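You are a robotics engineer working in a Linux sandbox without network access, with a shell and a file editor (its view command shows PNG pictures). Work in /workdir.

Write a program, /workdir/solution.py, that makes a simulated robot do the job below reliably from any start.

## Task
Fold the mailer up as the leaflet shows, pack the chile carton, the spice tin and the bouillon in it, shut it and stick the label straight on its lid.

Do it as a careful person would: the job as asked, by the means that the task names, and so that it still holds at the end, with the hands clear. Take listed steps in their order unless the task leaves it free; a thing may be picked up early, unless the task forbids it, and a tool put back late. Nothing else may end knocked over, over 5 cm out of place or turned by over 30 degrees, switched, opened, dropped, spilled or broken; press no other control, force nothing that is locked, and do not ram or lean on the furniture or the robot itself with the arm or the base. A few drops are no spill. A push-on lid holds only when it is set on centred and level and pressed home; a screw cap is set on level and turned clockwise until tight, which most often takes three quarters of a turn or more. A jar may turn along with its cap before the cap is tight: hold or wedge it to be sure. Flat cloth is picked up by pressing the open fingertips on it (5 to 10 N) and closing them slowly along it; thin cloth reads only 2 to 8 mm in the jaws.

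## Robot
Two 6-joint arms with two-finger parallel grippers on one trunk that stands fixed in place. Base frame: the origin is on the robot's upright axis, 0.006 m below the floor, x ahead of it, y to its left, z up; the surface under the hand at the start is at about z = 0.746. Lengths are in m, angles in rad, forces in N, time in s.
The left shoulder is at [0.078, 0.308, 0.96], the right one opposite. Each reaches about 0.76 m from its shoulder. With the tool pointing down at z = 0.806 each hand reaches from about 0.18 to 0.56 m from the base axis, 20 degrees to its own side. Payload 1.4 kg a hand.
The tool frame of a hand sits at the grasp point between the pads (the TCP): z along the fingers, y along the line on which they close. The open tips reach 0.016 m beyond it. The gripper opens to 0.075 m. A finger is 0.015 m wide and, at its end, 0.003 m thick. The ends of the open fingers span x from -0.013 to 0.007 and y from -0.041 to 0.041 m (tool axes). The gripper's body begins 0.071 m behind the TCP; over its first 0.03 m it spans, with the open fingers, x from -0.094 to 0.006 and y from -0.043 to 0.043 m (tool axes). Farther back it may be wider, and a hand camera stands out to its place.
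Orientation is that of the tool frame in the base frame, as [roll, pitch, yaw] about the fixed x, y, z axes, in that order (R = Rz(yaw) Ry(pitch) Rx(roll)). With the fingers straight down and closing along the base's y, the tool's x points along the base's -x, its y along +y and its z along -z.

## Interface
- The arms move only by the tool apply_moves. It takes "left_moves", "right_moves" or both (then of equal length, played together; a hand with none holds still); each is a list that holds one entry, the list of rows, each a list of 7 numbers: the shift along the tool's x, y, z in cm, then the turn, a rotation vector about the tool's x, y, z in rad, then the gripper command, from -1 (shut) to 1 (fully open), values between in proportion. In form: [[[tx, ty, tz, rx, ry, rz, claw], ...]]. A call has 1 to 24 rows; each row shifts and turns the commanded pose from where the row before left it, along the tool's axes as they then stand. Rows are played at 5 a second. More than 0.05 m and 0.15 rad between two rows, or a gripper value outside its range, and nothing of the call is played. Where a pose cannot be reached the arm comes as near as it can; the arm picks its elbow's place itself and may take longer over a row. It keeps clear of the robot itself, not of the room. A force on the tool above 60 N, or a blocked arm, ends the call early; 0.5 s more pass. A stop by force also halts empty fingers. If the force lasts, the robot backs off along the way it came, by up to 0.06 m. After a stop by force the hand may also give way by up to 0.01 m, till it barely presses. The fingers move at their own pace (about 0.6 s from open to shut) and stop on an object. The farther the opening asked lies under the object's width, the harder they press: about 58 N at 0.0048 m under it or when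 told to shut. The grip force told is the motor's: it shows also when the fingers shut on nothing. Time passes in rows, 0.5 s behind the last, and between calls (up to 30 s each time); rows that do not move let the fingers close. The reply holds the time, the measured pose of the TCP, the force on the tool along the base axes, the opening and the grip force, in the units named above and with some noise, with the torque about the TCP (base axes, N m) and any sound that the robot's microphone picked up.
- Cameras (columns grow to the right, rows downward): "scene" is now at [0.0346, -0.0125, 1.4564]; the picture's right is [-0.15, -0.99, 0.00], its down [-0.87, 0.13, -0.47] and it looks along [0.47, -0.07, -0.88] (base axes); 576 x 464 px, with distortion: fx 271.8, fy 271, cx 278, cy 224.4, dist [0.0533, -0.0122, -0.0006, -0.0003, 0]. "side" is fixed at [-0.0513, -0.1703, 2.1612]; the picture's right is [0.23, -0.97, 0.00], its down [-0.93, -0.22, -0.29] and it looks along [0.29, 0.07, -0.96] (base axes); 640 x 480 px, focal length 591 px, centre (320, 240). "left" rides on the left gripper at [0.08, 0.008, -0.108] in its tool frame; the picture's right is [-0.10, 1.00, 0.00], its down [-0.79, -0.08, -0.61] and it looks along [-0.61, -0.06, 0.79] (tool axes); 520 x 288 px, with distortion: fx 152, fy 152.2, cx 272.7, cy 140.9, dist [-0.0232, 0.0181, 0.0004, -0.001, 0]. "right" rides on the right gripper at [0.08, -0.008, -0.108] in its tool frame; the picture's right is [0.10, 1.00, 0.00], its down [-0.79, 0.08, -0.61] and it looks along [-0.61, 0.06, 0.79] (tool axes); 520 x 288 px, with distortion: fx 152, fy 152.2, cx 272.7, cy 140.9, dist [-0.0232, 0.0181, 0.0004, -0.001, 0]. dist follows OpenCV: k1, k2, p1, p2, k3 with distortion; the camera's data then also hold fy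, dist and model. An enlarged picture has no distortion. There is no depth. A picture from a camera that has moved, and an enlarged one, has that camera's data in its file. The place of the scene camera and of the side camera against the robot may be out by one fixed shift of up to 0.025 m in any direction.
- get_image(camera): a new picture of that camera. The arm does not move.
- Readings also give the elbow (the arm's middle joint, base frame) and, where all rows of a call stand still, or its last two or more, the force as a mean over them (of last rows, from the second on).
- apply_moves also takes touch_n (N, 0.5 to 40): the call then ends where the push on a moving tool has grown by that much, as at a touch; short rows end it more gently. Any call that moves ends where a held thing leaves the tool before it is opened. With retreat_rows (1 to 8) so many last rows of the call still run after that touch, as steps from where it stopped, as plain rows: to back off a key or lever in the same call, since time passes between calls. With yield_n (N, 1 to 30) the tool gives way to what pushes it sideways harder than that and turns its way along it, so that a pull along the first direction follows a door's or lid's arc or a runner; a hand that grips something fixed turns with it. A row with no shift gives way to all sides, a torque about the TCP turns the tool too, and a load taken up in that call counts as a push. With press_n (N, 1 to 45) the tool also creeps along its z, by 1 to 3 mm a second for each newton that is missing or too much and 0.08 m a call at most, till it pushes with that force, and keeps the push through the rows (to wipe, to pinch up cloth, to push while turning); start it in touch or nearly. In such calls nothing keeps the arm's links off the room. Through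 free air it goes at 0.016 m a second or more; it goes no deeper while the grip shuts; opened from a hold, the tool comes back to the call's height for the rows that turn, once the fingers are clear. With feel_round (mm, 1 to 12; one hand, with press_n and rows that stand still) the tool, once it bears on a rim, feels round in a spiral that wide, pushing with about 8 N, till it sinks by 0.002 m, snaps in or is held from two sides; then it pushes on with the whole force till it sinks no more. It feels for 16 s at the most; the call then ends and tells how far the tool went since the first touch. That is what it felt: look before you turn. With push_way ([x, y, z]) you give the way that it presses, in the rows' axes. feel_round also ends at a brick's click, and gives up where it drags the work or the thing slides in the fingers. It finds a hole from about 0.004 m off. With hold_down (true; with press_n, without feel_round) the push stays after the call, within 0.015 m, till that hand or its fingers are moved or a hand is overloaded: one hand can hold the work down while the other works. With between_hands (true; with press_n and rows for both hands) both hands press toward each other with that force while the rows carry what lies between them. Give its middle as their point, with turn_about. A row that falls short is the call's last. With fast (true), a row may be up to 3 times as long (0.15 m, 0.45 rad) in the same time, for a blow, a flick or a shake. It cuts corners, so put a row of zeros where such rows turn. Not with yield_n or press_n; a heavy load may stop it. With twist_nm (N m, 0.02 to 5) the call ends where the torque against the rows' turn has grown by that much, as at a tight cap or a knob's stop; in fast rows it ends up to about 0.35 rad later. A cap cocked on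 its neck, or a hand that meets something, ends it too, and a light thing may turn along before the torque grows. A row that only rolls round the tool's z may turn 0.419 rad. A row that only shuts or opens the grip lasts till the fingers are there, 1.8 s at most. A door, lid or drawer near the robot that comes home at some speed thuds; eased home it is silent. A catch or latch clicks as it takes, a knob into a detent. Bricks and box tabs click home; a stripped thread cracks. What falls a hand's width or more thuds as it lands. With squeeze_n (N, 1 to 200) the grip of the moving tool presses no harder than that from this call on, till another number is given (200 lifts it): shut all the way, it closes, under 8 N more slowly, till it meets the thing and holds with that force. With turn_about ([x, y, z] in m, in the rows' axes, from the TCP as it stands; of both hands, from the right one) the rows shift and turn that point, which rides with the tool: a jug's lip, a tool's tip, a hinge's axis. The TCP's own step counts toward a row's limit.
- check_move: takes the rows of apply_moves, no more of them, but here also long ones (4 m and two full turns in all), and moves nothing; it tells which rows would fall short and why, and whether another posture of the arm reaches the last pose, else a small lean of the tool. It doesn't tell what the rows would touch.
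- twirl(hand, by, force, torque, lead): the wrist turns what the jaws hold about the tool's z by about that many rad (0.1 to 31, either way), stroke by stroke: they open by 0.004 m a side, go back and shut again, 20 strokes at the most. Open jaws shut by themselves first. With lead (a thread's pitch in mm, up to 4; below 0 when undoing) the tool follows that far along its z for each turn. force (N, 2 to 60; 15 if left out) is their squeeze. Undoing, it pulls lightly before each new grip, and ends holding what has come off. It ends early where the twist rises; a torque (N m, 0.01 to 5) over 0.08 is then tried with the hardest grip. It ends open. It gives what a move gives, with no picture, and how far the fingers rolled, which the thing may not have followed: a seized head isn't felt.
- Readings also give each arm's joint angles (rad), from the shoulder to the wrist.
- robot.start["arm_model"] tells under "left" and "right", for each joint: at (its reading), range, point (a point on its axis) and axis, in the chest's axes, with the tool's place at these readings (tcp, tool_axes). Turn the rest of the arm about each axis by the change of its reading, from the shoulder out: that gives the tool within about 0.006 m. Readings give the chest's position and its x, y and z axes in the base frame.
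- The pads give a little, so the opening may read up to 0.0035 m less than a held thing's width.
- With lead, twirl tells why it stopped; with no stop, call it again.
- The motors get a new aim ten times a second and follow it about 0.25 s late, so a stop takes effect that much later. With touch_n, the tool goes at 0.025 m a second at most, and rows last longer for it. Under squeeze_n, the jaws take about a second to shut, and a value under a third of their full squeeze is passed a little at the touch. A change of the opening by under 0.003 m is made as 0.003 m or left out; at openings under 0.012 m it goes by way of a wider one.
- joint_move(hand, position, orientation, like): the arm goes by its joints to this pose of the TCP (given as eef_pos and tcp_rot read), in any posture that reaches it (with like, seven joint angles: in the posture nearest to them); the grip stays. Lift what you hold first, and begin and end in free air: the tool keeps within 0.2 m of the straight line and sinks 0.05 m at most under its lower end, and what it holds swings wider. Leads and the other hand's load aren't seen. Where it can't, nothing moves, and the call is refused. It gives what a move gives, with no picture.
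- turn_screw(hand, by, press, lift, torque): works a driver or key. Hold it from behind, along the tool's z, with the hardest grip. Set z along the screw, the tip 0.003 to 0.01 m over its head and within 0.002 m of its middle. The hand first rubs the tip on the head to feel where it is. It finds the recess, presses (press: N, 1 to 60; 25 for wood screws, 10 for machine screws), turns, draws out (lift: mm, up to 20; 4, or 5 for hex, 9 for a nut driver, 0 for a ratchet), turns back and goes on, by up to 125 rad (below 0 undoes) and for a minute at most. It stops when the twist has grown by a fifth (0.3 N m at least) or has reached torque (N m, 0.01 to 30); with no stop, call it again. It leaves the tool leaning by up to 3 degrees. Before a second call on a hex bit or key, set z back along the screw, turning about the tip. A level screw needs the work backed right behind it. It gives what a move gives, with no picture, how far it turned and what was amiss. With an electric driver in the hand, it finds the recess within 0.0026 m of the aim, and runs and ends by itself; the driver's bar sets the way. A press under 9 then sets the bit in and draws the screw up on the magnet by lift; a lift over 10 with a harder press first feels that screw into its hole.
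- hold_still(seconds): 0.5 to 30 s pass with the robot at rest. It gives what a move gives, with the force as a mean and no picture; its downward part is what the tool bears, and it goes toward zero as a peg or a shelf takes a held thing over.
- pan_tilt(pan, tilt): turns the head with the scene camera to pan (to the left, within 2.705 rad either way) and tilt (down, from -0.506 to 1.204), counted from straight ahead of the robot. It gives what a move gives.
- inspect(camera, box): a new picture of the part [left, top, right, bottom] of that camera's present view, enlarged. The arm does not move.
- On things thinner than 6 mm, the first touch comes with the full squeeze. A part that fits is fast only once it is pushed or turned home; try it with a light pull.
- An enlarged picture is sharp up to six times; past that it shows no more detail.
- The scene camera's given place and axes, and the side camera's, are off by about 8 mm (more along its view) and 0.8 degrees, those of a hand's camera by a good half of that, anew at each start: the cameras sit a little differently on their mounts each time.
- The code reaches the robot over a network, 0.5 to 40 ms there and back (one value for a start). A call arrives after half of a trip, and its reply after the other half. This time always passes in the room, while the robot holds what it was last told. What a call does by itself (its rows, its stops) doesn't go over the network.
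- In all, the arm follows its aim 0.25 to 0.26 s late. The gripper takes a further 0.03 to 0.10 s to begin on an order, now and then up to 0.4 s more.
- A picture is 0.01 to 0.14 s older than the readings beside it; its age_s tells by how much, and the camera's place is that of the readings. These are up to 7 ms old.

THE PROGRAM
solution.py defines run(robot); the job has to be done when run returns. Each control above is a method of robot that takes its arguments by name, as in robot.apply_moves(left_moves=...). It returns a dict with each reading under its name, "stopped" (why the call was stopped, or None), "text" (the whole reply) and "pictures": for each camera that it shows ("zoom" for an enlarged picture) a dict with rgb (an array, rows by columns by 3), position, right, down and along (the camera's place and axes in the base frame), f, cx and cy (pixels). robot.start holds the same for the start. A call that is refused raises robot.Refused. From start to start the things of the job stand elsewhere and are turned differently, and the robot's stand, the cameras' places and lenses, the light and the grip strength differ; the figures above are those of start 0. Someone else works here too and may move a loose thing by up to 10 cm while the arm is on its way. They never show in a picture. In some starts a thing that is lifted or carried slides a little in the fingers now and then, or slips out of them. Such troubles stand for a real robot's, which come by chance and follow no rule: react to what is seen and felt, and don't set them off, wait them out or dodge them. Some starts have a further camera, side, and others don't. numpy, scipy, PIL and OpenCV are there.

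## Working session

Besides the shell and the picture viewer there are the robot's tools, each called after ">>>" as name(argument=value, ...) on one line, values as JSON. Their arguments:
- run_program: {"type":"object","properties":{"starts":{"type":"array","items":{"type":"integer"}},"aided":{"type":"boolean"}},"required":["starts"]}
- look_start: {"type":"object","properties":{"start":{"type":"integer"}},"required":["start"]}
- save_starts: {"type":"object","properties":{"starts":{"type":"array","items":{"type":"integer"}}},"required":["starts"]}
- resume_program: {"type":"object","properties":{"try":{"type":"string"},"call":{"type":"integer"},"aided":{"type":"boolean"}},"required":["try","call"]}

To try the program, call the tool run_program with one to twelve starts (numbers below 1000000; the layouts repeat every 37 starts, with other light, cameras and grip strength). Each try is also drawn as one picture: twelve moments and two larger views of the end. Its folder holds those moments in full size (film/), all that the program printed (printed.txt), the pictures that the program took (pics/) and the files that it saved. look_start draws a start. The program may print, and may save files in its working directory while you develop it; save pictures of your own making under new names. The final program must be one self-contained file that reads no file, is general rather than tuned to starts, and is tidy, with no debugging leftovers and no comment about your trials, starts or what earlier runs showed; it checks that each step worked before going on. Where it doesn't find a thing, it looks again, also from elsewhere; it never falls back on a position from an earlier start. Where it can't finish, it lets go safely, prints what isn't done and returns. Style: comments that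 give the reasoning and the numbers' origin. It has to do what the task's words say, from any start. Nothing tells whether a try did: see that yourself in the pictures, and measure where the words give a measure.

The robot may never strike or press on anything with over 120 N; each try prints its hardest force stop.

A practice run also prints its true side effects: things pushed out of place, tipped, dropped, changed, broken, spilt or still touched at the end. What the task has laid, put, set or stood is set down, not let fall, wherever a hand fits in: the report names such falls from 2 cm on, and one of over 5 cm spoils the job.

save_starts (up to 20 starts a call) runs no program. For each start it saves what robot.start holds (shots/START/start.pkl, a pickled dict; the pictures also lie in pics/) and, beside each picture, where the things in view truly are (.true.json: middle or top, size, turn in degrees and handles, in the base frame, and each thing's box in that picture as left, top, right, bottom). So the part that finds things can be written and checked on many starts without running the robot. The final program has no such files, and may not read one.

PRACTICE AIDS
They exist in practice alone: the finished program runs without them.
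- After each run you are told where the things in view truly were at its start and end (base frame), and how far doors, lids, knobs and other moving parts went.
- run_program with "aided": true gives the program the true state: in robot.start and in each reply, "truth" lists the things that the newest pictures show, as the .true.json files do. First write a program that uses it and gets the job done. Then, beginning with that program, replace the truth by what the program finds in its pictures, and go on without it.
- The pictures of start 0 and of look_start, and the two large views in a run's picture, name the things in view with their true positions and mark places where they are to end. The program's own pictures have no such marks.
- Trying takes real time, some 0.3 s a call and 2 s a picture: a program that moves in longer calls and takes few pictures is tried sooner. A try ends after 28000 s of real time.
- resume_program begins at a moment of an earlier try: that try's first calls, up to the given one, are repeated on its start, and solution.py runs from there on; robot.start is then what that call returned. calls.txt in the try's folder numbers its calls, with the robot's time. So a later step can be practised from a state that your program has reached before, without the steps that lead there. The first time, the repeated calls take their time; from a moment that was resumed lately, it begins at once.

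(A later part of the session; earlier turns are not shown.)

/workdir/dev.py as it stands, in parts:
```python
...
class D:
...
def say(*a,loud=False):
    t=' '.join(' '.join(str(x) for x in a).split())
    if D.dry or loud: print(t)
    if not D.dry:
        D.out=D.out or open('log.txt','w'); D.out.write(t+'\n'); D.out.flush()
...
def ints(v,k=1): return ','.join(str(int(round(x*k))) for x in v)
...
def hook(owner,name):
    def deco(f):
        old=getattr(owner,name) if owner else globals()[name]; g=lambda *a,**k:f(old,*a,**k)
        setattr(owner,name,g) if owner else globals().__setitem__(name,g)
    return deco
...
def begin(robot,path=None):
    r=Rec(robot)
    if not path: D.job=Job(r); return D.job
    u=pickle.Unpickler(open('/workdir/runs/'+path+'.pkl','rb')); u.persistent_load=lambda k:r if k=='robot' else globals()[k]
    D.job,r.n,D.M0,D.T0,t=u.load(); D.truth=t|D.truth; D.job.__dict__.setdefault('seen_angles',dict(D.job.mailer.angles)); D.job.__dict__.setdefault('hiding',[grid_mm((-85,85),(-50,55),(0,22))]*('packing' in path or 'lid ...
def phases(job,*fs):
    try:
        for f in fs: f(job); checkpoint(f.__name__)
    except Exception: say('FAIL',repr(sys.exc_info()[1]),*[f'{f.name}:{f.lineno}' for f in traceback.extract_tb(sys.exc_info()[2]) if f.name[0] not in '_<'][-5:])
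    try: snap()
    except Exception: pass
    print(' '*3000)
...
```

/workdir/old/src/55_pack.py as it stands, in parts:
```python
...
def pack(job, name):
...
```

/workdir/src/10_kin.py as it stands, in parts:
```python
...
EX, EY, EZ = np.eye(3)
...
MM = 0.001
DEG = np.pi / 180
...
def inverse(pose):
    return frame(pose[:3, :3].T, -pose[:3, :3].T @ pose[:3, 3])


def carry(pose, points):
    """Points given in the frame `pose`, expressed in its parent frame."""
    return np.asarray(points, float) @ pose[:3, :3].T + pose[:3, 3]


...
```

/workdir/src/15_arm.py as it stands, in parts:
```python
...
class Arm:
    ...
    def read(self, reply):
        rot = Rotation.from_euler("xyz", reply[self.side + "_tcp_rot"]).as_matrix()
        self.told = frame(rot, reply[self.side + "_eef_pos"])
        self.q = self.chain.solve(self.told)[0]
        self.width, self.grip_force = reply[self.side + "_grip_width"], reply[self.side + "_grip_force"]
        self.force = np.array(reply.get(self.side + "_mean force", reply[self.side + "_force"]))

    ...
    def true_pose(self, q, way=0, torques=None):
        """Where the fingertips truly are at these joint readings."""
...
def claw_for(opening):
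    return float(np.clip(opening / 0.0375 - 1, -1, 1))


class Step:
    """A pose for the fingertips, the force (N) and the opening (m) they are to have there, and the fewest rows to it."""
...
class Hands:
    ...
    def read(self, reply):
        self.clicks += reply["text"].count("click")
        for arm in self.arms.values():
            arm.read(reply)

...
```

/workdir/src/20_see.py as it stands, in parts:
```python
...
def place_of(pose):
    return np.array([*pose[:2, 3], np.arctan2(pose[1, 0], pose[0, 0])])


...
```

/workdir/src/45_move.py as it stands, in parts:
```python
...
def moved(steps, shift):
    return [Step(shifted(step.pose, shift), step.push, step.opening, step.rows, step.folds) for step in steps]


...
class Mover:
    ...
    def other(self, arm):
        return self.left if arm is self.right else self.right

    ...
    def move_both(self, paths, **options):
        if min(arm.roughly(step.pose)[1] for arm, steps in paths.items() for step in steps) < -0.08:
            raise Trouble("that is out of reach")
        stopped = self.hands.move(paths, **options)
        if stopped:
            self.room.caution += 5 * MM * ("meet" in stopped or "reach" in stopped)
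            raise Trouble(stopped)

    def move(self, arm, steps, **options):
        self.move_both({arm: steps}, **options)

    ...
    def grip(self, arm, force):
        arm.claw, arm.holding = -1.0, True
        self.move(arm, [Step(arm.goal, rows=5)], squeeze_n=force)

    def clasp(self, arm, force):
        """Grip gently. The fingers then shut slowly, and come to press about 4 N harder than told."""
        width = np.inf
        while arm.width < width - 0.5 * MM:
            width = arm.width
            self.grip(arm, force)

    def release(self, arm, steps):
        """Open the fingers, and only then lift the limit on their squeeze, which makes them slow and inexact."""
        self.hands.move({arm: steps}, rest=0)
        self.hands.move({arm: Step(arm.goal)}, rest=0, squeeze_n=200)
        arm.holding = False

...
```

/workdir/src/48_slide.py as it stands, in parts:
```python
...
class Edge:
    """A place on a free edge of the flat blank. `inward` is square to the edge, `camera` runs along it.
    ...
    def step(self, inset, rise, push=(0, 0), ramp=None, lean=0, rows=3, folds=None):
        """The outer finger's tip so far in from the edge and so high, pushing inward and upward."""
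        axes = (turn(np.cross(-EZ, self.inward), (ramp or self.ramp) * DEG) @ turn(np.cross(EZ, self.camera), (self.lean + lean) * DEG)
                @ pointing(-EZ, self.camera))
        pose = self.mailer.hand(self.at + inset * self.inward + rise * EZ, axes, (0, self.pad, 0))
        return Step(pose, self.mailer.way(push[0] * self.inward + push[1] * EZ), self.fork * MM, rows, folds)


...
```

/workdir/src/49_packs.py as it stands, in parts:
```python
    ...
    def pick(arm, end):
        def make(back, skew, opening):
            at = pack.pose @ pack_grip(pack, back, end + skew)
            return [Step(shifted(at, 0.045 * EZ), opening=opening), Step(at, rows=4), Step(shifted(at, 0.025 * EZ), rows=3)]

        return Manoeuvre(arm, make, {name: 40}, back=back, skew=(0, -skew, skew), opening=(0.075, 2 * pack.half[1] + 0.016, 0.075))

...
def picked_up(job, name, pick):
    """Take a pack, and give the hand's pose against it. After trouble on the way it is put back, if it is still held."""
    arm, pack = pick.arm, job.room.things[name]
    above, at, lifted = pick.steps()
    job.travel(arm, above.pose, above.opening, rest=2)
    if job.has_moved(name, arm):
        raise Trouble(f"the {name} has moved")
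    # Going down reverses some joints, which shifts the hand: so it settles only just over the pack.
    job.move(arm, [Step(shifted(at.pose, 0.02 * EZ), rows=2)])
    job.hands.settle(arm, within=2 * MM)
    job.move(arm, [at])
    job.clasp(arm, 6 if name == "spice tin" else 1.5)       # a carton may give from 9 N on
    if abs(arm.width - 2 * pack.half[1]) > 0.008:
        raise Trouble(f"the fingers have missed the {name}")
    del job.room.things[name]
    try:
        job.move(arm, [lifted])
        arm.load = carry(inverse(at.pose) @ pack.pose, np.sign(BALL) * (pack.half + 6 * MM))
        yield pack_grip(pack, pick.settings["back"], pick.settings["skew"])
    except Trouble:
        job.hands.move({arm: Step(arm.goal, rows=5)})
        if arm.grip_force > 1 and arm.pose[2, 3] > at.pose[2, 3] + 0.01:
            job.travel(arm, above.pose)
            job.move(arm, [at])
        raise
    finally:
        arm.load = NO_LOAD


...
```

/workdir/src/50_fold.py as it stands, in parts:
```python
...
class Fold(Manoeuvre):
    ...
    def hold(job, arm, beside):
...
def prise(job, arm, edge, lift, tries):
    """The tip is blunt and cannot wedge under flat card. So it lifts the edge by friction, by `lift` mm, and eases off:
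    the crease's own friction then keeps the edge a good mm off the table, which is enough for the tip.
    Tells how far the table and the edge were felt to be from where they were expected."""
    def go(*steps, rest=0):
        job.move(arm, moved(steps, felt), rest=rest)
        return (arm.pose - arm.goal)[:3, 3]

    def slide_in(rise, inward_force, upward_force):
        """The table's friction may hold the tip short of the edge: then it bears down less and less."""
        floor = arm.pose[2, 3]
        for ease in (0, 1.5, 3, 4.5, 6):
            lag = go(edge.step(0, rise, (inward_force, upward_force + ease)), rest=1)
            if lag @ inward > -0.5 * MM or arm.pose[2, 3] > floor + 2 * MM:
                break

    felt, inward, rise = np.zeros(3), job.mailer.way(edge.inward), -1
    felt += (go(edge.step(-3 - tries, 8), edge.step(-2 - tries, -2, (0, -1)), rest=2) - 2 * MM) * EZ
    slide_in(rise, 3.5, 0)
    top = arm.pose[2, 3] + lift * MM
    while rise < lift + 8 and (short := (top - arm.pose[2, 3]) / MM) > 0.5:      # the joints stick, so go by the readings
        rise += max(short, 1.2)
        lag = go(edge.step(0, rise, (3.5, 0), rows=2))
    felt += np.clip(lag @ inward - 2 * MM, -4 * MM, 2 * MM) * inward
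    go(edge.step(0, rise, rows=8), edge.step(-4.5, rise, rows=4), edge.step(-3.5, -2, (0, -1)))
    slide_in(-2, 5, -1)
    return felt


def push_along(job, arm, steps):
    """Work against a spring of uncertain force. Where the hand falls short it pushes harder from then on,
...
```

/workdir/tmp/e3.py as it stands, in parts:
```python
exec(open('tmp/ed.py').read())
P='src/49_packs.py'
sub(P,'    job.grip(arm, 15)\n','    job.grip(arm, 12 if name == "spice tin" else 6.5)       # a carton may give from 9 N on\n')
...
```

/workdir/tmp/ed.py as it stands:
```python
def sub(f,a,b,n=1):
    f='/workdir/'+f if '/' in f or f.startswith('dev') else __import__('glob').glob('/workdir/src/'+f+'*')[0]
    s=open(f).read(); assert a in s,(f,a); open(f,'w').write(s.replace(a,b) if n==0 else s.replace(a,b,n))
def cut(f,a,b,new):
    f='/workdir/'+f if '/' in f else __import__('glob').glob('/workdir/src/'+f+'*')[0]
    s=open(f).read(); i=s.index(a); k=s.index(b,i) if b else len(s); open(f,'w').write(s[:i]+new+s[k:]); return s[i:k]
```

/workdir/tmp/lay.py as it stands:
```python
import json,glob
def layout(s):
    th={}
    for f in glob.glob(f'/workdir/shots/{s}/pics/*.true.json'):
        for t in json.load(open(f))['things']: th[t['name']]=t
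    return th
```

```bash
cd /workdir && grep -E "^[0-9]+ (go|hold|push_along|play) " runs/089_start49/log.txt | sed 's/ \(CAR\|TIN\|BOU\)[-0-9,\/]*//g;s/ w[0-9./]*//' | head -26 | cut -c1-110; echo; grep -E "^[0-9]+ (go|hold|push_along|play|look) |While|Giv" runs/089_start70/log.txt | sed 's/ \(CAR\|TIN\|BOU\)[-0-9,\/]*//g;s/ w[0-9./]*//' | tail -36 | cut -c1-150
```

```text
337 hold r0,28,3 e-6,5,9 f1,-1,2 |
338 hold r0,28,3 e-2,-9,-14 f0,1,26 |
341 go l-34,-114,1 e-3,-4,3 f1,-1,8 |
342 go l-34,-111,3 e-1,0,2 f0,-4,-2 |
343 go l-34,-111,5 e10,17,8 f0,0,-1 |
344 go l-34,-112,2 e-2,-1,2 f-1,-2,9 | MAI383,144,733/-80/0
345 go l-34,-109,2 e0,-1,2 f0,-7,5 |
346 go l-34,-109,2 e0,-1,2 f-1,-6,2 |
347 go l-34,-109,2 e0,-1,2 f-2,-6,3 |
348 go l-34,-109,2 e0,-1,2 f0,-7,2 |
349 go l-34,-109,2 e0,-1,2 f-1,-6,2 |
350 push_along l-34,-109,8 e0,-2,1 f1,-4,-1 |
351 push_along l-34,-107,18 e1,-4,-2 f0,-7,-4 | F8
352 push_along l-34,-107,18 e0,-4,-1 f0,-8,-4 |
353 push_along l-34,-107,18 e1,-4,0 f0,-9,-4 |
354 push_along l-34,-99,32 e23,37,27 f0,0,-1 | F0.0
382 hold r0,28,3 e-3,-2,2 f3,-5,2 | MAI383,145,733/-80/0
383 hold r0,28,3 e-1,-10,-14 f-1,3,27 |
386 go l-30,-115,1 e-2,-4,3 f0,-1,6 |
387 go l-30,-111,3 e1,0,2 f0,-4,0 |
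388 go l-30,-111,5 e11,17,8 f0,0,-1 |
389 go l-30,-112,2 e-1,-2,2 f0,-1,5 |
390 go l-30,-109,2 e1,-1,2 f-1,-7,3 |
391 go l-30,-109,2 e1,-1,2 f-1,-6,0 |
392 go l-30,-109,2 e1,-1,2 f-1,-7,0 |
393 go l-30,-109,2 e1,-1,2 f-1,-6,0 |

181 go l-40,-111,4 e-2,2,2 f0,-2,-2 | F2.2
182 go l-40,-111,5 e-2,2,1 f0,-3,-3 |
183 go l-40,-114,0 e-4,-2,2 f0,-1,12 | F1.1
184 go l-40,-111,0 e-5,-3,2 f0,-9,11 |
185 go l-40,-111,0 e-5,-3,2 f-1,-8,10 |
186 go l-40,-111,0 e-5,-3,2 f1,-9,11 |
187 go l-40,-111,0 e-5,-2,2 f0,-8,10 |
188 go l-40,-111,0 e-5,-2,2 f0,-9,8 |
189 push_along l-40,-110,5 e-3,2,2 f0,-2,-2 | MAI374,240,747/-76/0
190 push_along l-40,-109,16 e-3,1,-1 f0,-7,-4 | F9
191 push_along l-40,-101,29 e-4,-3,-3 f0,-7,-6 | MAI375,240,747/-77/0 F20
192 push_along l-40,-101,29 e-4,-2,-1 f0,-6,-5 |
193 push_along l-40,-101,29 e-4,-2,0 f-1,-6,-4 |
198 play l-40,-83,82 e-1,2,1 f-1,1,-1 | MAI391,240,747/-80/0 F36 Rfe-1.5
212 hold r0,25,3 e0,-3,3 f2,-3,2 | MAI380,243,747/-80/0
215 hold r-1,19,5 e0,0,1 f1,0,1 | MAI377,242,747/-80/0
216 hold r-1,19,5 e2,-9,-12 f0,2,20 | MAI377,243,747/-80/0
224 play l-40,-83,83 e2,-1,0 f-1,0,-1 | MAI392,241,747/-82/0 F39
256 hold r0,25,3 e-1,-3,3 f3,-3,2 | MAI379,241,747/-76/0
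259 hold r-3,19,5 e0,0,0 f0,-1,1 | MAI377,240,747/-76/0
260 hold r-3,19,5 e3,-10,-12 f-1,3,21 | MAI375,238,747/-76/0
262 look 0.98 -1.6,1.1/-0.1
268 play l-40,-83,83 e-1,1,2 f-1,0,-2 | MAI384,234,747/-81/0 F44
300 hold r0,25,3 e-3,-5,2 f4,-5,3 | MAI379,241,747/-76/0
303 hold r-4,17,5 e0,0,1 f0,0,1 | MAI376,240,747/-76/0
304 hold r-4,17,5 e1,-8,-12 f-1,3,22 |
306 look 0.98 -1.8,1.0/0.0
312 play l-40,-83,83 e-2,-1,2 f-1,0,-2 | MAI387,235,747/-82/0 Lt1.0
367 hold r0,28,3 e-3,-2,3 f-1,1,1 | MAI379,241,747/-75/0
370 hold r-7,22,5 e0,0,1 f0,1,1 | MAI376,241,747/-76/0 Ro0.4
371 hold r-7,22,5 e2,-10,-12 f-2,4,21 | MAI375,241,747/-76/0
379 play l-40,-83,83 e0,0,0 f0,0,-1 | MAI387,236,747/-83/0 Lt1.0
411 hold r0,27,3 e0,-2,3 f1,-1,2 |
414 hold r-1,24,6 e0,0,1 f0,0,1 | MAI378,239,747/-75/0
415 hold r-1,24,6 e3,-9,-12 f0,1,22 | MAI377,239,747/-75/0
423 play l-40,-83,83 e-1,3,1 f-1,0,-2 | MAI388,234,747/-82/0
```

```bash
cd /workdir && grep -n "push_along\|prise(" src/*.py | cut -c1-170; sed -n '/^def front_wall(/,/^def back_wall(/p' src/50_fold.py; grep -n "def hook" -A14 dev.py; grep -n "def true_pose" -A8 dev.py; grep -n "def say" -A6 dev.py; grep -n "clasp" tmp/*.py dev.py dry 2>/dev/null | head; grep -n "parts\|angles" dev.py | head
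```

```text
src/50_fold.py:83:def prise(job, arm, edge, lift, tries):
src/50_fold.py:112:def push_along(job, arm, steps):
src/50_fold.py:149:            steps = moved(steps, prise(job, arm, edge_at(fold.settings["x"]), (3.4, 2.7, 2)[fold.tries % 3], fold.tries))
src/50_fold.py:150:            push_along(job, arm, steps[:3])
src/65_label.py:110:    push_along(job, arm, [Step(shifted(on.pose, share * shift), 2 * unit(shift), rows=2) for share in np.linspace(0.25, 1, 4)])
def front_wall(job):
    making_room(job)
    arm = job.left if job.mailer.pose[1, 3] > 0.02 else job.right
    # The hold is in line with the push, or that would turn the blank.
    fold_in_turn(job, pressing((arm.sign * 20, *sorted((0, arm.sign * 30))), (10, -10, 28), 28), front_wall_lift(job, arm))


def back_wall(job):
62:def hook(owner,name):
63-    def deco(f):
64-        old=getattr(owner,name) if owner else globals()[name]; g=lambda *a,**k:f(old,*a,**k)
65-        setattr(owner,name,g) if owner else globals().__setitem__(name,g)
66-    return deco
67-@hook(Hands,'move')
68-def _(old,s,paths,**k):
69-    st=old(s,paths,**k)
70-    if not D.dry and (st or not k.get('by_joints')): show(where(),paths)
71-    elif not D.dry and (t:=tru()): say(s.robot.n,where(),'travel |',t)
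72-    return st
73-@hook(Mover,'plan')
74-def _(old,s,m,beside=None):
75-    t=time.process_time(); c=old(s,m,beside)
76-    if m.free and c>8 and (D.dry or not D.quiet): say('plan',m.arm.side[0],getattr(m.make,'func',m.make).__qualname__.replace('.<locals>.make',''),' '.join(f'{k}={v:.2g}' if abs(v)<1 else f'{k}={v:.0f}' for k,v in m.settings.items()),'|',*[f'{SHORT.get(k,k)}:{v:.0f}' for k,v in s.strains(m.arm,m.steps(),m.touch,beside).items() if v>1],f'({time.process_time()-t:.0f}s)')
53:def true_pose(n):
54-    t=D.truth[n]; return D.M0@inverse(D.T0)@(TM() if n=='mailer' else frame(turn(EZ,t['yaw']*DEG),t['centre']))
55-def show(tag,arms):
56-    j=D.job; M=j.mailer.pose; f=lambda T:carry(inverse(M),T[:3,3])*1000; r=j.hands.robot
57-    say(r.n,tag,*[f"{a.side[0]}{ints(f(a.goal))} e{ints(f(a.pose)-f(a.goal))} f{ints(a.force@M[:3,:3])}"+(f" w{a.width*1000:.1f}/{r.last[a.side+'_grip_force']:.0f}" if a.width>.001 and r.last.get(a.side+'_grip_force',0)>1.5 else '') for a in arms],'|',tru())
58-def save_pic(rgb,name=None):
59-    im=np.ascontiguousarray(rgb); n=D.job.hands.robot.n; cv2.putText(im,str(n),(5,25),0,.8,(255,255,0),2); D.k+=1; Image.fromarray(im).save(name or f's{D.k:02d}.png')
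60-def snap(arm=None,at=(0,20,30),w=260):
61-    j=D.job; v=j.eyes.view(arm,None if arm and w==260 else carry(j.mailer.pose,np.array(at)*MM)+w*MM*BALL); save_pic(np.uint8(np.clip(v.rgb*220,0,255)))
8:def say(*a,loud=False):
9-    t=' '.join(' '.join(str(x) for x in a).split())
10-    if D.dry or loud: print(t)
11-    if not D.dry:
12-        D.out=D.out or open('log.txt','w'); D.out.write(t+'\n'); D.out.flush()
13-def extra(r): return [l for l in r['text'].split('\n') if l and not l.startswith(('time:','left_','right_','chest ','head pan','stops so far')) and 'joints allow' not in l]
14-class Rec:
tmp/hdr.py:31:def _clasp(s,arm,f): arm.holding=True; arm.width=.049
tmp/hdr.py:32:Mover.clasp=_clasp
120:        tot=lambda m,k:m.angles[k]+m.angles[k.replace('inner wall','wall top')]*('inner' in k)
123:    if true is None: say(n,'seen',f'{match:.2f}',ints(place_of(seen.pose)*(1000,1000,1/DEG)),*[f'{SHORT[k]}{seen.angles[k]:.0f}' for k in creases if changed('s'+k,seen.angles[k])])
128:        for k in SIDES: true.angles[k+' wall top']=true.angles[k+' inner wall']=(true.angles[k+' wall top']+true.angles[k+' inner wall'])/2
144:    D.job,r.n,D.M0,D.T0,t=u.load(); D.truth=t|D.truth; D.job.__dict__.setdefault('seen_angles',dict(D.job.mailer.angles)); D.job.__dict__.setdefault('hiding',[grid_mm((-85,85),(-50,55),(0,22))]*('packing' in path or 'lid_flaps' in path)); return D.job
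153:    j.mailer.pose=true_pose('mailer'); j.mailer.angles|={k:D.truth['mailer '+k]['now'] for k in SHORT if 'mailer '+k in D.truth}; j.seen_angles=dict(j.mailer.angles)
```

```bash
cd /workdir && python3 - <<'E'
exec(open('tmp/ed.py').read())
cut('45','    def clasp(self, arm, force):','    def release(','''    def clasp(self, arm, width, slack):
        """Grip a carton that is `width` wide, and up to `slack` wider as the fingers meet it. Their aim moves in jumps of 3 mm,
        whatever the limit on their squeeze, and a carton cracks when a jump ends that deep in it.
        So they start from where the second jump ends just inside, and then from a little nearer, till they hold."""
        def aim(opening, rows, squeeze):
            arm.claw = claw_for(opening)
            self.hands.move({arm: Step(arm.goal, rows=rows)}, rest=0, squeeze_n=squeeze)

        for end in np.arange(width - 2.4 * MM, width + slack - 0.9 * MM, 0.7 * MM)[::-1]:
            aim(end + 14 * MM, 3, 2)
            aim(end + 6 * MM, 3, 200)
            aim(end + 0.5 * MM, 8, 2)
            if arm.grip_force > 2.5:
                break
        arm.holding = True
        aim(min(end + 0.5 * MM, width - 1.2 * MM), 2, 2)

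''')
sub('src/49_packs.py','''    job.clasp(arm, 6 if name == "spice tin" else 1.5)       # a carton may give from 9 N on
''','''    if name == "spice tin":
        job.grip(arm, 10)
    else:
        job.clasp(arm, 2 * pack.half[1], 0.35 * MM * abs(pick.settings["skew"]))
''')
sub('50','''        for ease in (0, 1.5, 3, 4.5, 6):
            lag = go(edge.step(0, rise, (inward_force, upward_force + ease)), rest=1)
''','''        for upward_force in np.arange(upward_force, 7, 1.5):
            lag = go(edge.step(0, rise, (inward_force, upward_force)), rest=1)
''')
sub('50','''    slide_in(rise, 3.5, 0)
''','''    slide_in(rise, 3.5, 0 if tries % 2 else -3)       # in some postures the tip rises as it goes in
''')
E
sed -i 's/def _clasp(s,arm,f)/def _clasp(s,arm,w,k)/' tmp/hdr.py; sed -n 25,40p tmp/hdr.py | cut -c1-200
cat > exp/fw3.py <<'E'
def run(robot):
    j=begin(robot)
    @hook(None,'front_wall_lift')
    def _(old,job,arm):
        fold=old(job,arm); holder=job.other(arm)
        def tip(tag):
            M=true_pose('mailer'); p=carry(inverse(M)@arm.pose,np.array([[0,s*arm.width/2,0] for s in (1,-1)]))*1000; p=p[p[:,1].argmin()]
            run,rise=-66.5-p[1],p[2]; d=place_of(inverse(job.mailer.pose)@M)
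            say('TIP',tag,f"r{np.hypot(run,rise):.1f} a{np.degrees(np.arctan2(rise,run)):.1f} F{D.truth['mailer front wall']['now']:.1f} slid{d[1]*1000:.0f}/{d[2]/DEG:.0f} f{ints(arm.force@M[:3,:3])}")
        def play(job,arm,steps):
            if job.mailer.angles["front wall"]<5:
                e=Edge(job.mailer,(arm.sign*fold.settings['x'],-129.4),EY,arm.sign*EX,fork=38,ramp=9)
                steps=moved(steps,prise(job,arm,e,(3.4,2.7,2)[fold.tries%3],fold.tries)); tip('in')
                push_along(job,arm,steps[:3]); tip('25'); del steps[:3]
            for s in steps:
                if fold.tries%2: job.move(arm,[s],rest=0)
                else: job.move_both({arm:[s],holder:[Step(holder.goal,np.maximum(holder.push*EZ,-24)-s.push*(.9,.9,0))]},rest=0)
                tip(f"{fold.tries}:{s.folds['front wall']}")
        fold.play=play
        return fold
    phases(j,getting_ready,front_wall)
E
./mk exp/fw3.py
```

```text
@hook(Hands,'read')
def _(old,s,r):
    old(s,r)
    for a in s.arms.values(): a.q=a.aim
def walls(j):
    j.mailer.angles|={'front wall':81,'back wall':84,'right lid wing':2,'left lid wing':8}; [j.room.things.pop(k) for k in PACKS]; j.mailer.pose=choose_work_place(j,work_area(j.mailer))
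def _clasp(s,arm,w,k): arm.holding=True; arm.width=.049
Mover.clasp=_clasp
```

>>> run_program(starts=[70,49,46,68,45,25], aided=true)

```text
start 70: the program ran to its end; ended at 448 s after 293 calls; force stops 0; side effects: none; picture: runs/092_start70/film.png
truly, at the start (base frame, m): mailer middle [0.257, 0.107, 0.747], turned -87.0 degrees; chile carton middle [0.297, 0.569, 0.754], turned -107.0 degrees; mailer inside top [0.261, 0.107, 0.748], turned -87.0 degrees; spice tin middle [0.222, 0.402, 0.754], turned -85.0 degrees; bouillon middle [0.3, -0.209, 0.753], turned 1.0 degrees; label middle [0.448, -0.101, 0.821], turned -102.0 degrees; mailer left inner wall middle [0.247, 0.311, 0.747], turned to 0.0 degrees (shut 90.0, open 0.0); mailer left wall top middle [0.249, 0.277, 0.747], turned to 0.0 degrees (shut 90.0, open 0.0); mailer left outer wall middle [0.25, 0.242, 0.747], turned to 0.0 degrees (shut 90.0, open 0.0); mailer left back ear middle [0.347, 0.241, 0.747], turned to 0.0 degrees (shut 90.0, open 0.0); mailer left front ear middle [0.154, 0.232, 0.747], turned to -0.0 degrees (shut 90.0, open 0.0); mailer left lid wing middle [0.447, 0.232, 0.747], turned to 0.0 degrees (shut 90.0, open 0.0); mailer right inner wall middle [0.267, -0.097, 0.747], turned to 0.0 degrees (shut 90.0, open 0.0); label feeder middle [0.481, -0.108, 0.783], turned -102.0 degrees; mailer back wall middle [0.355, 0.112, 0.747], turned to -0.0 degrees (shut 90.0, open 0.0); mailer right wall top middle [0.265, -0.063, 0.747], turned to 0.0 degrees (shut 90.0, open 0.0)
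truly, at the end (base frame, m): mailer middle [0.356, 0.24, 0.747], turned -81.0 degrees; chile carton middle [0.297, 0.569, 0.754], turned -107.0 degrees; mailer inside top [0.36, 0.24, 0.748], turned -81.0 degrees; spice tin middle [0.41, 0.592, 0.754], turned 40.0 degrees; bouillon middle [0.3, -0.209, 0.753], turned 1.0 degrees; label middle [0.448, -0.101, 0.821], turned -102.0 degrees; mailer left front ear middle [0.267, 0.357, 0.777], turned to -0.8 degrees (shut 90.0, open 0.0); mailer left outer wall middle [0.335, 0.373, 0.747], turned to 0.0 degrees (shut 90.0, open 0.0); mailer left wall top middle [0.33, 0.408, 0.747], turned to -0.0 degrees (shut 90.0, open 0.0); mailer front wall middle [0.287, 0.229, 0.778], turned to 83.9 degrees (shut 90.0, open 0.0); mailer left inner wall middle [0.325, 0.442, 0.747], turned to -0.0 degrees (shut 90.0, open 0.0); mailer left back ear middle [0.432, 0.383, 0.747], turned to 0.7 degrees (shut 90.0, open 0.0); mailer back wall middle [0.453, 0.255, 0.747], turned to 0.0 degrees (shut 90.0, open 0.0); mailer right front ear middle [0.306, 0.101, 0.777], turned to -0.8 degrees (shut 90.0, open 0.0); mailer left lid wing middle [0.532, 0.384, 0.747], turned to 0.0 degrees (shut 90.0, open 0.0); mailer right outer wall middle [0.376, 0.106, 0.747], turned to 0.0 degrees (shut 90.0, open 0.0)
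truly, parts that move: mailer left inner wall turns from 90 (shut) to 0 (open) degrees: 0 at the start, 0 to 0 on the way, -0 at the end; mailer left wall top turns from 90 (shut) to 0 (open) degrees: 0 at the start, 0 to 0 on the way, -0 at the end; mailer left outer wall turns from 90 (shut) to 0 (open) degrees: 0 at the start, 0 to 0.1 on the way, 0 at the end; mailer left back ear turns from 90 (shut) to 0 (open) degrees: 0 at the start, 0 to 9.5 on the way, 0.7 at the end; mailer left front ear turns from 90 (shut) to 0 (open) degrees: -0 at the start, -12.5 to -0 on the way, -0.8 at the end; mailer left lid wing turns from 90 (shut) to 0 (open) degrees: 0 at the start, 0 to 0 on the way, 0 at the end; mailer right inner wall turns from 90 (shut) to 0 (open) degrees: 0 at the start, 0 to 1.9 on the way, 1.1 at the end; mailer back wall turns from 90 (shut) to 0 (open) degrees: -0 at the start, -0 to -0 on the way, 0 at the end

start 49: the program ran to its end; ended at 448 s after 323 calls; force stops 0; side effects: none; picture: runs/092_start49/film.png
truly, at the start (base frame, m): mailer middle [0.439, 0.187, 0.733], turned 134.0 degrees; chile carton middle [0.329, 0.496, 0.74], turned -8.0 degrees; mailer inside top [0.436, 0.184, 0.734], turned 134.0 degrees; spice tin middle [0.44, 0.47, 0.74], turned 109.0 degrees; bouillon middle [0.371, -0.165, 0.739], turned -34.0 degrees; label middle [0.51, -0.272, 0.806], turned -93.0 degrees; mailer tuck flap middle [0.234, -0.014, 0.733], turned to -0.0 degrees (shut 90.0, open 0.0); mailer lid middle [0.3, 0.051, 0.733], turned to 0.0 degrees (shut 90.0, open 0.0); mailer left lid wing middle [0.38, -0.033, 0.733], turned to 0.0 degrees (shut 90.0, open 0.0); mailer right inner wall middle [0.296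, 0.333, 0.733], turned to 0.0 degrees (shut 90.0, open 0.0); mailer right wall top middle [0.32, 0.308, 0.733], turned to 0.0 degrees (shut 90.0, open 0.0); mailer right lid wing middle [0.218, 0.132, 0.733], turned to 0.0 degrees (shut 90.0, open 0.0); mailer right outer wall middle [0.345, 0.283, 0.733], turned to 0.0 degrees (shut 90.0, open 0.0); mailer right back ear middle [0.279, 0.212, 0.733], turned to 0.0 degrees (shut 90.0, open 0.0); mailer back wall middle [0.369, 0.118, 0.733], turned to -0.0 degrees (shut 90.0, open 0.0); mailer left back ear middle [0.461, 0.026, 0.733], turned to 0.0 degrees (shut 90.0, open 0.0)
truly, at the end (base frame, m): mailer middle [0.38, 0.158, 0.733], turned -80.0 degrees; chile carton middle [0.279, 0.591, 0.74], turned 52.0 degrees; mailer inside top [0.384, 0.158, 0.734], turned -80.0 degrees; spice tin middle [0.428, 0.582, 0.74], turned -143.0 degrees; bouillon middle [0.371, -0.165, 0.739], turned -34.0 degrees; label middle [0.51, -0.272, 0.806], turned -93.0 degrees; mailer left front ear middle [0.283, 0.271, 0.763], turned to -13.2 degrees (shut 90.0, open 0.0); mailer left inner wall middle [0.343, 0.358, 0.733], turned to -0.0 degrees (shut 90.0, open 0.0); mailer left wall top middle [0.349, 0.325, 0.733], turned to 0.0 degrees (shut 90.0, open 0.0); mailer left outer wall middle [0.355, 0.29, 0.733], turned to 0.0 degrees (shut 90.0, open 0.0); mailer left back ear middle [0.452, 0.303, 0.733], turned to 1.0 degrees (shut 90.0, open 0.0); mailer front wall middle [0.313, 0.145, 0.764], turned to 87.6 degrees (shut 90.0, open 0.0); label feeder middle [0.543, -0.274, 0.769], turned -93.0 degrees; mailer back wall middle [0.477, 0.175, 0.733], turned to 0.0 degrees (shut 90.0, open 0.0); mailer left lid wing middle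 [0.552, 0.307, 0.733], turned to 0.0 degrees (shut 90.0, open 0.0); mailer right inner wall middle [0.417, -0.043, 0.734], turned to 0.8 degrees (shut 90.0, open 0.0)
truly, parts that move: mailer tuck flap turns from 90 (shut) to 0 (open) degrees: -0 at the start, -0 to -0 on the way, -0 at the end; mailer lid turns from 90 (shut) to 0 (open) degrees: 0 at the start, 0 to 1.6 on the way, -0 at the end; mailer left lid wing turns from 90 (shut) to 0 (open) degrees: 0 at the start, 0 to 0 on the way, 0 at the end; mailer right inner wall turns from 90 (shut) to 0 (open) degrees: 0 at the start, 0 to 1.2 on the way, 0.8 at the end; mailer right wall top turns from 90 (shut) to 0 (open) degrees: 0 at the start, 0 to 1.4 on the way, 0.7 at the end; mailer right lid wing turns from 90 (shut) to 0 (open) degrees: 0 at the start, 0 to 0 on the way, 0 at the end; mailer right outer wall turns from 90 (shut) to 0 (open) degrees: 0 at the start, 0 to 2.2 on the way, -0 at the end; mailer right back ear turns from 90 (shut) to 0 (open) degrees: 0 at the start, 0 to 12.2 on the way, 0.7 at the end

start 46: the program ran to its end; ended at 317 s after 226 calls; force stops 0; side effects: none; picture: runs/092_start46/film.png
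truly, at the start (base frame, m): mailer middle [0.329, 0.009, 0.742], turned -109.0 degrees; chile carton middle [0.361, 0.333, 0.749], turned -97.0 degrees; mailer inside top [0.332, 0.008, 0.743], turned -109.0 degrees; spice tin middle [0.556, 0.405, 0.749], turned 26.0 degrees; bouillon middle [0.366, -0.309, 0.748], turned 11.0 degrees; label middle [0.469, -0.352, 0.816], turned -92.0 degrees; mailer left wall top middle [0.383, 0.17, 0.742], turned to 0.0 degrees (shut 90.0, open 0.0); mailer left inner wall middle [0.394, 0.203, 0.742], turned to 0.0 degrees (shut 90.0, open 0.0); mailer left outer wall middle [0.372, 0.137, 0.742], turned to 0.0 degrees (shut 90.0, open 0.0); mailer left front ear middle [0.278, 0.163, 0.742], turned to -0.0 degrees (shut 90.0, open 0.0); mailer left back ear middle [0.462, 0.102, 0.742], turned to 0.0 degrees (shut 90.0, open 0.0); mailer right outer wall middle [0.286, -0.119, 0.742], turned to 0.0 degrees (shut 90.0, open 0.0); mailer right front ear middle [0.196, -0.083, 0.742], turned to -0.0 degrees (shut 90.0, open 0.0); mailer right wall top middle [0.275, -0.152, 0.742], turned to 0.0 degrees (shut 90.0, open 0.0); mailer front wall middle [0.236, 0.04, 0.742], turned to 0.0 degrees (shut 90.0, open 0.0); mailer right inner wall middle [0.264, -0.184, 0.742], turned to 0.0 degrees (shut 90.0, open 0.0)
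truly, at the end (base frame, m): mailer middle [0.424, 0.062, 0.742], turned -94.0 degrees; chile carton middle [0.378, 0.398, 0.749], turned -12.0 degrees; mailer inside top [0.428, 0.062, 0.743], turned -94.0 degrees; spice tin middle [0.556, 0.405, 0.749], turned 26.0 degrees; bouillon middle [0.366, -0.309, 0.748], turned 11.0 degrees; label middle [0.469, -0.352, 0.816], turned -92.0 degrees; mailer left front ear middle [0.359, 0.196, 0.772], turned to -9.0 degrees (shut 90.0, open 0.0); mailer left inner wall middle [0.437, 0.266, 0.743], turned to 0.9 degrees (shut 90.0, open 0.0); mailer left wall top middle [0.435, 0.232, 0.742], turned to 0.9 degrees (shut 90.0, open 0.0); label feeder middle [0.502, -0.353, 0.778], turned -92.0 degrees; mailer left outer wall middle [0.433, 0.197, 0.742], turned to 0.1 degrees (shut 90.0, open 0.0); mailer right inner wall middle [0.41, -0.141, 0.743], turned to 0.6 degrees (shut 90.0, open 0.0); mailer front wall middle [0.355, 0.067, 0.773], turned to 85.8 degrees (shut 90.0, open 0.0); mailer left back ear middle [0.529, 0.186, 0.742], turned to 0.2 degrees (shut 90.0, open 0.0); mailer right wall top middle [0.413, -0.107, 0.742], turned to 0.7 degrees (shut 90.0, open 0.0); mailer right front ear middle [0.342, -0.062, 0.772], turned to -9.0 degrees (shut 90.0, open 0.0)
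truly, parts that move: mailer left wall top turns from 90 (shut) to 0 (open) degrees: 0 at the start, 0 to 1.4 on the way, 0.9 at the end; mailer left inner wall turns from 90 (shut) to 0 (open) degrees: 0 at the start, 0 to 1.1 on the way, 0.9 at the end; mailer left outer wall turns from 90 (shut) to 0 (open) degrees: 0 at the start, 0 to 2.5 on the way, 0.1 at the end; mailer left front ear turns from 90 (shut) to 0 (open) degrees: -0 at the start, -21.4 to -0 on the way, -9 at the end; mailer left back ear turns from 90 (shut) to 0 (open) degrees: 0 at the start, 0 to 0.2 on the way, 0.2 at the end; mailer right outer wall turns from 90 (shut) to 0 (open) degrees: 0 at the start, 0 to 2.5 on the way, 0.1 at the end; mailer right front ear turns from 90 (shut) to 0 (open) degrees: -0 at the start, -21.4 to -0 on the way, -9 at the end; mailer right wall top turns from 90 (shut) to 0 (open) degrees: 0 at the start, 0 to 1.2 on the way, 0.7 at the end

start 68: the program ran to its end; ended at 261 s after 191 calls; force stops 0; side effects: none; picture: runs/092_start68/film.png
truly, at the start (base frame, m): mailer middle [0.431, -0.006, 0.738], turned -78.0 degrees; chile carton middle [0.421, 0.431, 0.745], turned -58.0 degrees; mailer inside top [0.435, -0.005, 0.739], turned -78.0 degrees; spice tin middle [0.374, 0.313, 0.745], turned -20.0 degrees; bouillon middle [0.228, -0.37, 0.744], turned -90.0 degrees; label middle [0.389, -0.405, 0.811], turned -94.0 degrees; mailer left front ear middle [0.31, 0.102, 0.738], turned to -0.0 degrees (shut 90.0, open 0.0); mailer left outer wall middle [0.404, 0.126, 0.738], turned to 0.0 degrees (shut 90.0, open 0.0); mailer left wall top middle [0.397, 0.161, 0.738], turned to 0.0 degrees (shut 90.0, open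 0.0); mailer left inner wall middle [0.39, 0.194, 0.738], turned to 0.0 degrees (shut 90.0, open 0.0); mailer front wall middle [0.335, -0.025, 0.738], turned to 0.0 degrees (shut 90.0, open 0.0); mailer right front ear middle [0.362, -0.152, 0.738], turned to -0.0 degrees (shut 90.0, open 0.0); mailer left back ear middle [0.5, 0.141, 0.738], turned to 0.0 degrees (shut 90.0, open 0.0); mailer right outer wall middle [0.458, -0.138, 0.738], turned to 0.0 degrees (shut 90.0, open 0.0); mailer back wall middle [0.527, 0.014, 0.738], turned to -0.0 degrees (shut 90.0, open 0.0); mailer right wall top middle [0.465, -0.172, 0.738], turned to 0.0 degrees (shut 90.0, open 0.0)
truly, at the end (base frame, m): mailer middle [0.411, 0.058, 0.738], turned -91.0 degrees; chile carton middle [0.421, 0.431, 0.745], turned -58.0 degrees; mailer inside top [0.415, 0.058, 0.739], turned -91.0 degrees; spice tin middle [0.322, 0.351, 0.745], turned 43.0 degrees; bouillon middle [0.228, -0.37, 0.744], turned -90.0 degrees; label middle [0.389, -0.405, 0.811], turned -94.0 degrees; label feeder middle [0.422, -0.408, 0.774], turned -94.0 degrees; mailer left front ear middle [0.341, 0.189, 0.768], turned to -8.8 degrees (shut 90.0, open 0.0); mailer left inner wall middle [0.416, 0.262, 0.739], turned to 1.0 degrees (shut 90.0, open 0.0); mailer left wall top middle [0.415, 0.228, 0.738], turned to 1.1 degrees (shut 90.0, open 0.0); mailer left outer wall middle [0.414, 0.193, 0.738], turned to 0.1 degrees (shut 90.0, open 0.0); mailer left back ear middle [0.511, 0.186, 0.738], turned to 0.0 degrees (shut 90.0, open 0.0); mailer right inner wall middle [0.407, -0.146, 0.739], turned to 1.1 degrees (shut 90.0, open 0.0); mailer front wall middle [0.342, 0.059, 0.769], turned to 85.8 degrees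 (shut 90.0, open 0.0); mailer right front ear middle [0.335, -0.07, 0.768], turned to -8.8 degrees (shut 90.0, open 0.0); mailer right wall top middle [0.407, -0.112, 0.738], turned to 1.2 degrees (shut 90.0, open 0.0)
truly, parts that move: mailer left front ear turns from 90 (shut) to 0 (open) degrees: -0 at the start, -21.1 to -0 on the way, -8.8 at the end; mailer left outer wall turns from 90 (shut) to 0 (open) degrees: 0 at the start, 0 to 2.2 on the way, 0.1 at the end; mailer left wall top turns from 90 (shut) to 0 (open) degrees: 0 at the start, 0 to 1.2 on the way, 1.1 at the end; mailer left inner wall turns from 90 (shut) to 0 (open) degrees: 0 at the start, 0 to 1 on the way, 1 at the end; mailer front wall turns from 90 (shut) to 0 (open) degrees: 0 at the start, 0 to 144 on the way, 85.8 at the end; mailer right front ear turns from 90 (shut) to 0 (open) degrees: -0 at the start, -21.1 to -0 on the way, -8.8 at the end; mailer left back ear turns from 90 (shut) to 0 (open) degrees: 0 at the start, 0 to 0 on the way, 0 at the end; mailer right outer wall turns from 90 (shut) to 0 (open) degrees: 0 at the start, 0 to 2.5 on the way, 0.1 at the end

start 45: the program ran to its end; ended at 382 s after 267 calls; force stops 0; side effects: none; picture: runs/092_start45/film.png
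truly, at the start (base frame, m): mailer middle [0.338, 0.047, 0.747], turned -93.0 degrees; chile carton middle [0.56, 0.255, 0.755], turned -10.0 degrees; mailer inside top [0.342, 0.047, 0.749], turned -93.0 degrees; spice tin middle [0.43, 0.36, 0.754], turned -42.0 degrees; bouillon middle [0.234, -0.297, 0.754], turned 14.0 degrees; label middle [0.494, -0.244, 0.821], turned -65.0 degrees; mailer right outer wall middle [0.331, -0.088, 0.747], turned to 0.0 degrees (shut 90.0, open 0.0); mailer right wall top middle [0.329, -0.123, 0.747], turned to 0.0 degrees (shut 90.0, open 0.0); mailer right front ear middle [0.235, -0.078, 0.747], turned to -0.0 degrees (shut 90.0, open 0.0); mailer right inner wall middle [0.328, -0.157, 0.747], turned to 0.0 degrees (shut 90.0, open 0.0); mailer right back ear middle [0.428, -0.088, 0.747], turned to 0.0 degrees (shut 90.0, open 0.0); mailer left front ear middle [0.248, 0.181, 0.747], turned to -0.0 degrees (shut 90.0, open 0.0); mailer left outer wall middle [0.345, 0.182, 0.747], turned to 0.0 degrees (shut 90.0, open 0.0); mailer left wall top middle [0.346, 0.217, 0.747], turned to 0.0 degrees (shut 90.0, open 0.0); mailer front wall middle [0.24, 0.052, 0.747], turned to 0.0 degrees (shut 90.0, open 0.0); mailer left inner wall middle [0.348, 0.251, 0.747], turned to 0.0 degrees (shut 90.0, open 0.0)
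truly, at the end (base frame, m): mailer middle [0.406, 0.154, 0.747], turned -89.0 degrees; chile carton middle [0.374, 0.468, 0.755], turned 29.0 degrees; mailer inside top [0.41, 0.154, 0.749], turned -89.0 degrees; spice tin middle [0.463, 0.56, 0.754], turned 138.0 degrees; bouillon middle [0.234, -0.297, 0.754], turned 14.0 degrees; label middle [0.494, -0.244, 0.821], turned -65.0 degrees; mailer left front ear middle [0.33, 0.283, 0.777], turned to -12.6 degrees (shut 90.0, open 0.0); mailer left inner wall middle [0.404, 0.358, 0.747], turned to 0.0 degrees (shut 90.0, open 0.0); mailer left wall top middle [0.404, 0.324, 0.747], turned to 0.0 degrees (shut 90.0, open 0.0); mailer left outer wall middle [0.405, 0.289, 0.747], turned to 0.0 degrees (shut 90.0, open 0.0); mailer front wall middle [0.338, 0.154, 0.778], turned to 87.1 degrees (shut 90.0, open 0.0); mailer left back ear middle [0.501, 0.285, 0.747], turned to 0.4 degrees (shut 90.0, open 0.0); label feeder middle [0.524, -0.23, 0.783], turned -65.0 degrees; mailer back wall middle [0.504, 0.155, 0.747], turned to -0.0 degrees (shut 90.0, open 0.0); mailer right front ear middle [0.333, 0.024, 0.777], turned to -12.6 degrees (shut 90.0, open 0.0); mailer left lid wing middle [0.601, 0.272, 0.747], turned to 0.0 degrees (shut 90.0, open 0.0)
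truly, parts that move: mailer right outer wall turns from 90 (shut) to 0 (open) degrees: 0 at the start, 0 to 0.1 on the way, 0 at the end; mailer right wall top turns from 90 (shut) to 0 (open) degrees: 0 at the start, 0 to 0 on the way, -0 at the end; mailer right front ear turns from 90 (shut) to 0 (open) degrees: -0 at the start, -27.1 to -0 on the way, -12.6 at the end; mailer right inner wall turns from 90 (shut) to 0 (open) degrees: 0 at the start, 0 to 0 on the way, 0 at the end; mailer right back ear turns from 90 (shut) to 0 (open) degrees: 0 at the start, 0 to 8.9 on the way, 1.2 at the end; mailer left front ear turns from 90 (shut) to 0 (open) degrees: -0 at the start, -27.1 to -0 on the way, -12.6 at the end; mailer left outer wall turns from 90 (shut) to 0 (open) degrees: 0 at the start, 0 to 0.1 on the way, 0 at the end; mailer left wall top turns from 90 (shut) to 0 (open) degrees: 0 at the start, 0 to 0 on the way, 0 at the end

start 25: the program ran to its end; ended at 333 s after 248 calls; force stops 0; side effects: none; picture: runs/092_start25/film.png
truly, at the start (base frame, m): mailer middle [0.301, 0.156, 0.737], turned -76.0 degrees; chile carton middle [0.51, 0.419, 0.744], turned 38.0 degrees; mailer inside top [0.305, 0.157, 0.738], turned -76.0 degrees; spice tin middle [0.313, 0.478, 0.744], turned 11.0 degrees; bouillon middle [0.412, -0.332, 0.743], turned -95.0 degrees; label middle [0.545, -0.155, 0.81], turned -40.0 degrees; mailer left outer wall middle [0.27, 0.287, 0.737], turned to 0.0 degrees (shut 90.0, open 0.0); mailer left wall top middle [0.262, 0.321, 0.737], turned to 0.0 degrees (shut 90.0, open 0.0); mailer left back ear middle [0.365, 0.305, 0.737], turned to 0.0 degrees (shut 90.0, open 0.0); mailer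 left inner wall middle [0.254, 0.354, 0.737], turned to 0.0 degrees (shut 90.0, open 0.0); mailer left front ear middle [0.177, 0.259, 0.737], turned to -0.0 degrees (shut 90.0, open 0.0); mailer back wall middle [0.397, 0.179, 0.737], turned to -0.0 degrees (shut 90.0, open 0.0); mailer left lid wing middle [0.465, 0.314, 0.737], turned to 0.0 degrees (shut 90.0, open 0.0); mailer front wall middle [0.206, 0.133, 0.737], turned to 0.0 degrees (shut 90.0, open 0.0); mailer lid middle [0.491, 0.201, 0.737], turned to -0.0 degrees (shut 90.0, open 0.0); mailer right outer wall middle [0.333, 0.025, 0.737], turned to 0.0 degrees (shut 90.0, open 0.0)
truly, at the end (base frame, m): mailer middle [0.419, 0.164, 0.737], turned -89.0 degrees; chile carton middle [0.439, 0.561, 0.744], turned 35.0 degrees; mailer inside top [0.423, 0.164, 0.738], turned -89.0 degrees; spice tin middle [0.313, 0.478, 0.744], turned 11.0 degrees; bouillon middle [0.412, -0.332, 0.743], turned -95.0 degrees; label middle [0.545, -0.155, 0.81], turned -40.0 degrees; mailer left front ear middle [0.342, 0.291, 0.767], turned to -11.9 degrees (shut 90.0, open 0.0); mailer left inner wall middle [0.415, 0.368, 0.738], turned to 0.8 degrees (shut 90.0, open 0.0); mailer left wall top middle [0.416, 0.333, 0.737], turned to 0.8 degrees (shut 90.0, open 0.0); mailer left outer wall middle [0.416, 0.299, 0.737], turned to 0.0 degrees (shut 90.0, open 0.0); mailer front wall middle [0.35, 0.162, 0.768], turned to 86.8 degrees (shut 90.0, open 0.0); mailer left back ear middle [0.513, 0.295, 0.737], turned to 0.0 degrees (shut 90.0, open 0.0); mailer back wall middle [0.517, 0.165, 0.737], turned to -0.0 degrees (shut 90.0, open 0.0); mailer right front ear middle [0.347, 0.033, 0.767], turned to -11.9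 degrees (shut 90.0, open 0.0); mailer left lid wing middle [0.613, 0.283, 0.737], turned to 0.0 degrees (shut 90.0, open 0.0); label feeder middle [0.566, -0.13, 0.773], turned -40.0 degrees
truly, parts that move: mailer left outer wall turns from 90 (shut) to 0 (open) degrees: 0 at the start, 0 to 2.2 on the way, 0 at the end; mailer left wall top turns from 90 (shut) to 0 (open) degrees: 0 at the start, 0 to 1 on the way, 0.8 at the end; mailer left back ear turns from 90 (shut) to 0 (open) degrees: 0 at the start, 0 to 0 on the way, 0 at the end; mailer left inner wall turns from 90 (shut) to 0 (open) degrees: 0 at the start, 0 to 0.9 on the way, 0.8 at the end; mailer left front ear turns from 90 (shut) to 0 (open) degrees: -0 at the start, -25.8 to -0 on the way, -11.9 at the end; mailer back wall turns from 90 (shut) to 0 (open) degrees: -0 at the start, -0 to -0 on the way, -0 at the end; mailer left lid wing turns from 90 (shut) to 0 (open) degrees: 0 at the start, 0 to 0 on the way, 0 at the end; mailer front wall turns from 90 (shut) to 0 (open) degrees: 0 at the start, 0 to 145.7 on the way, 86.8 at the end
```

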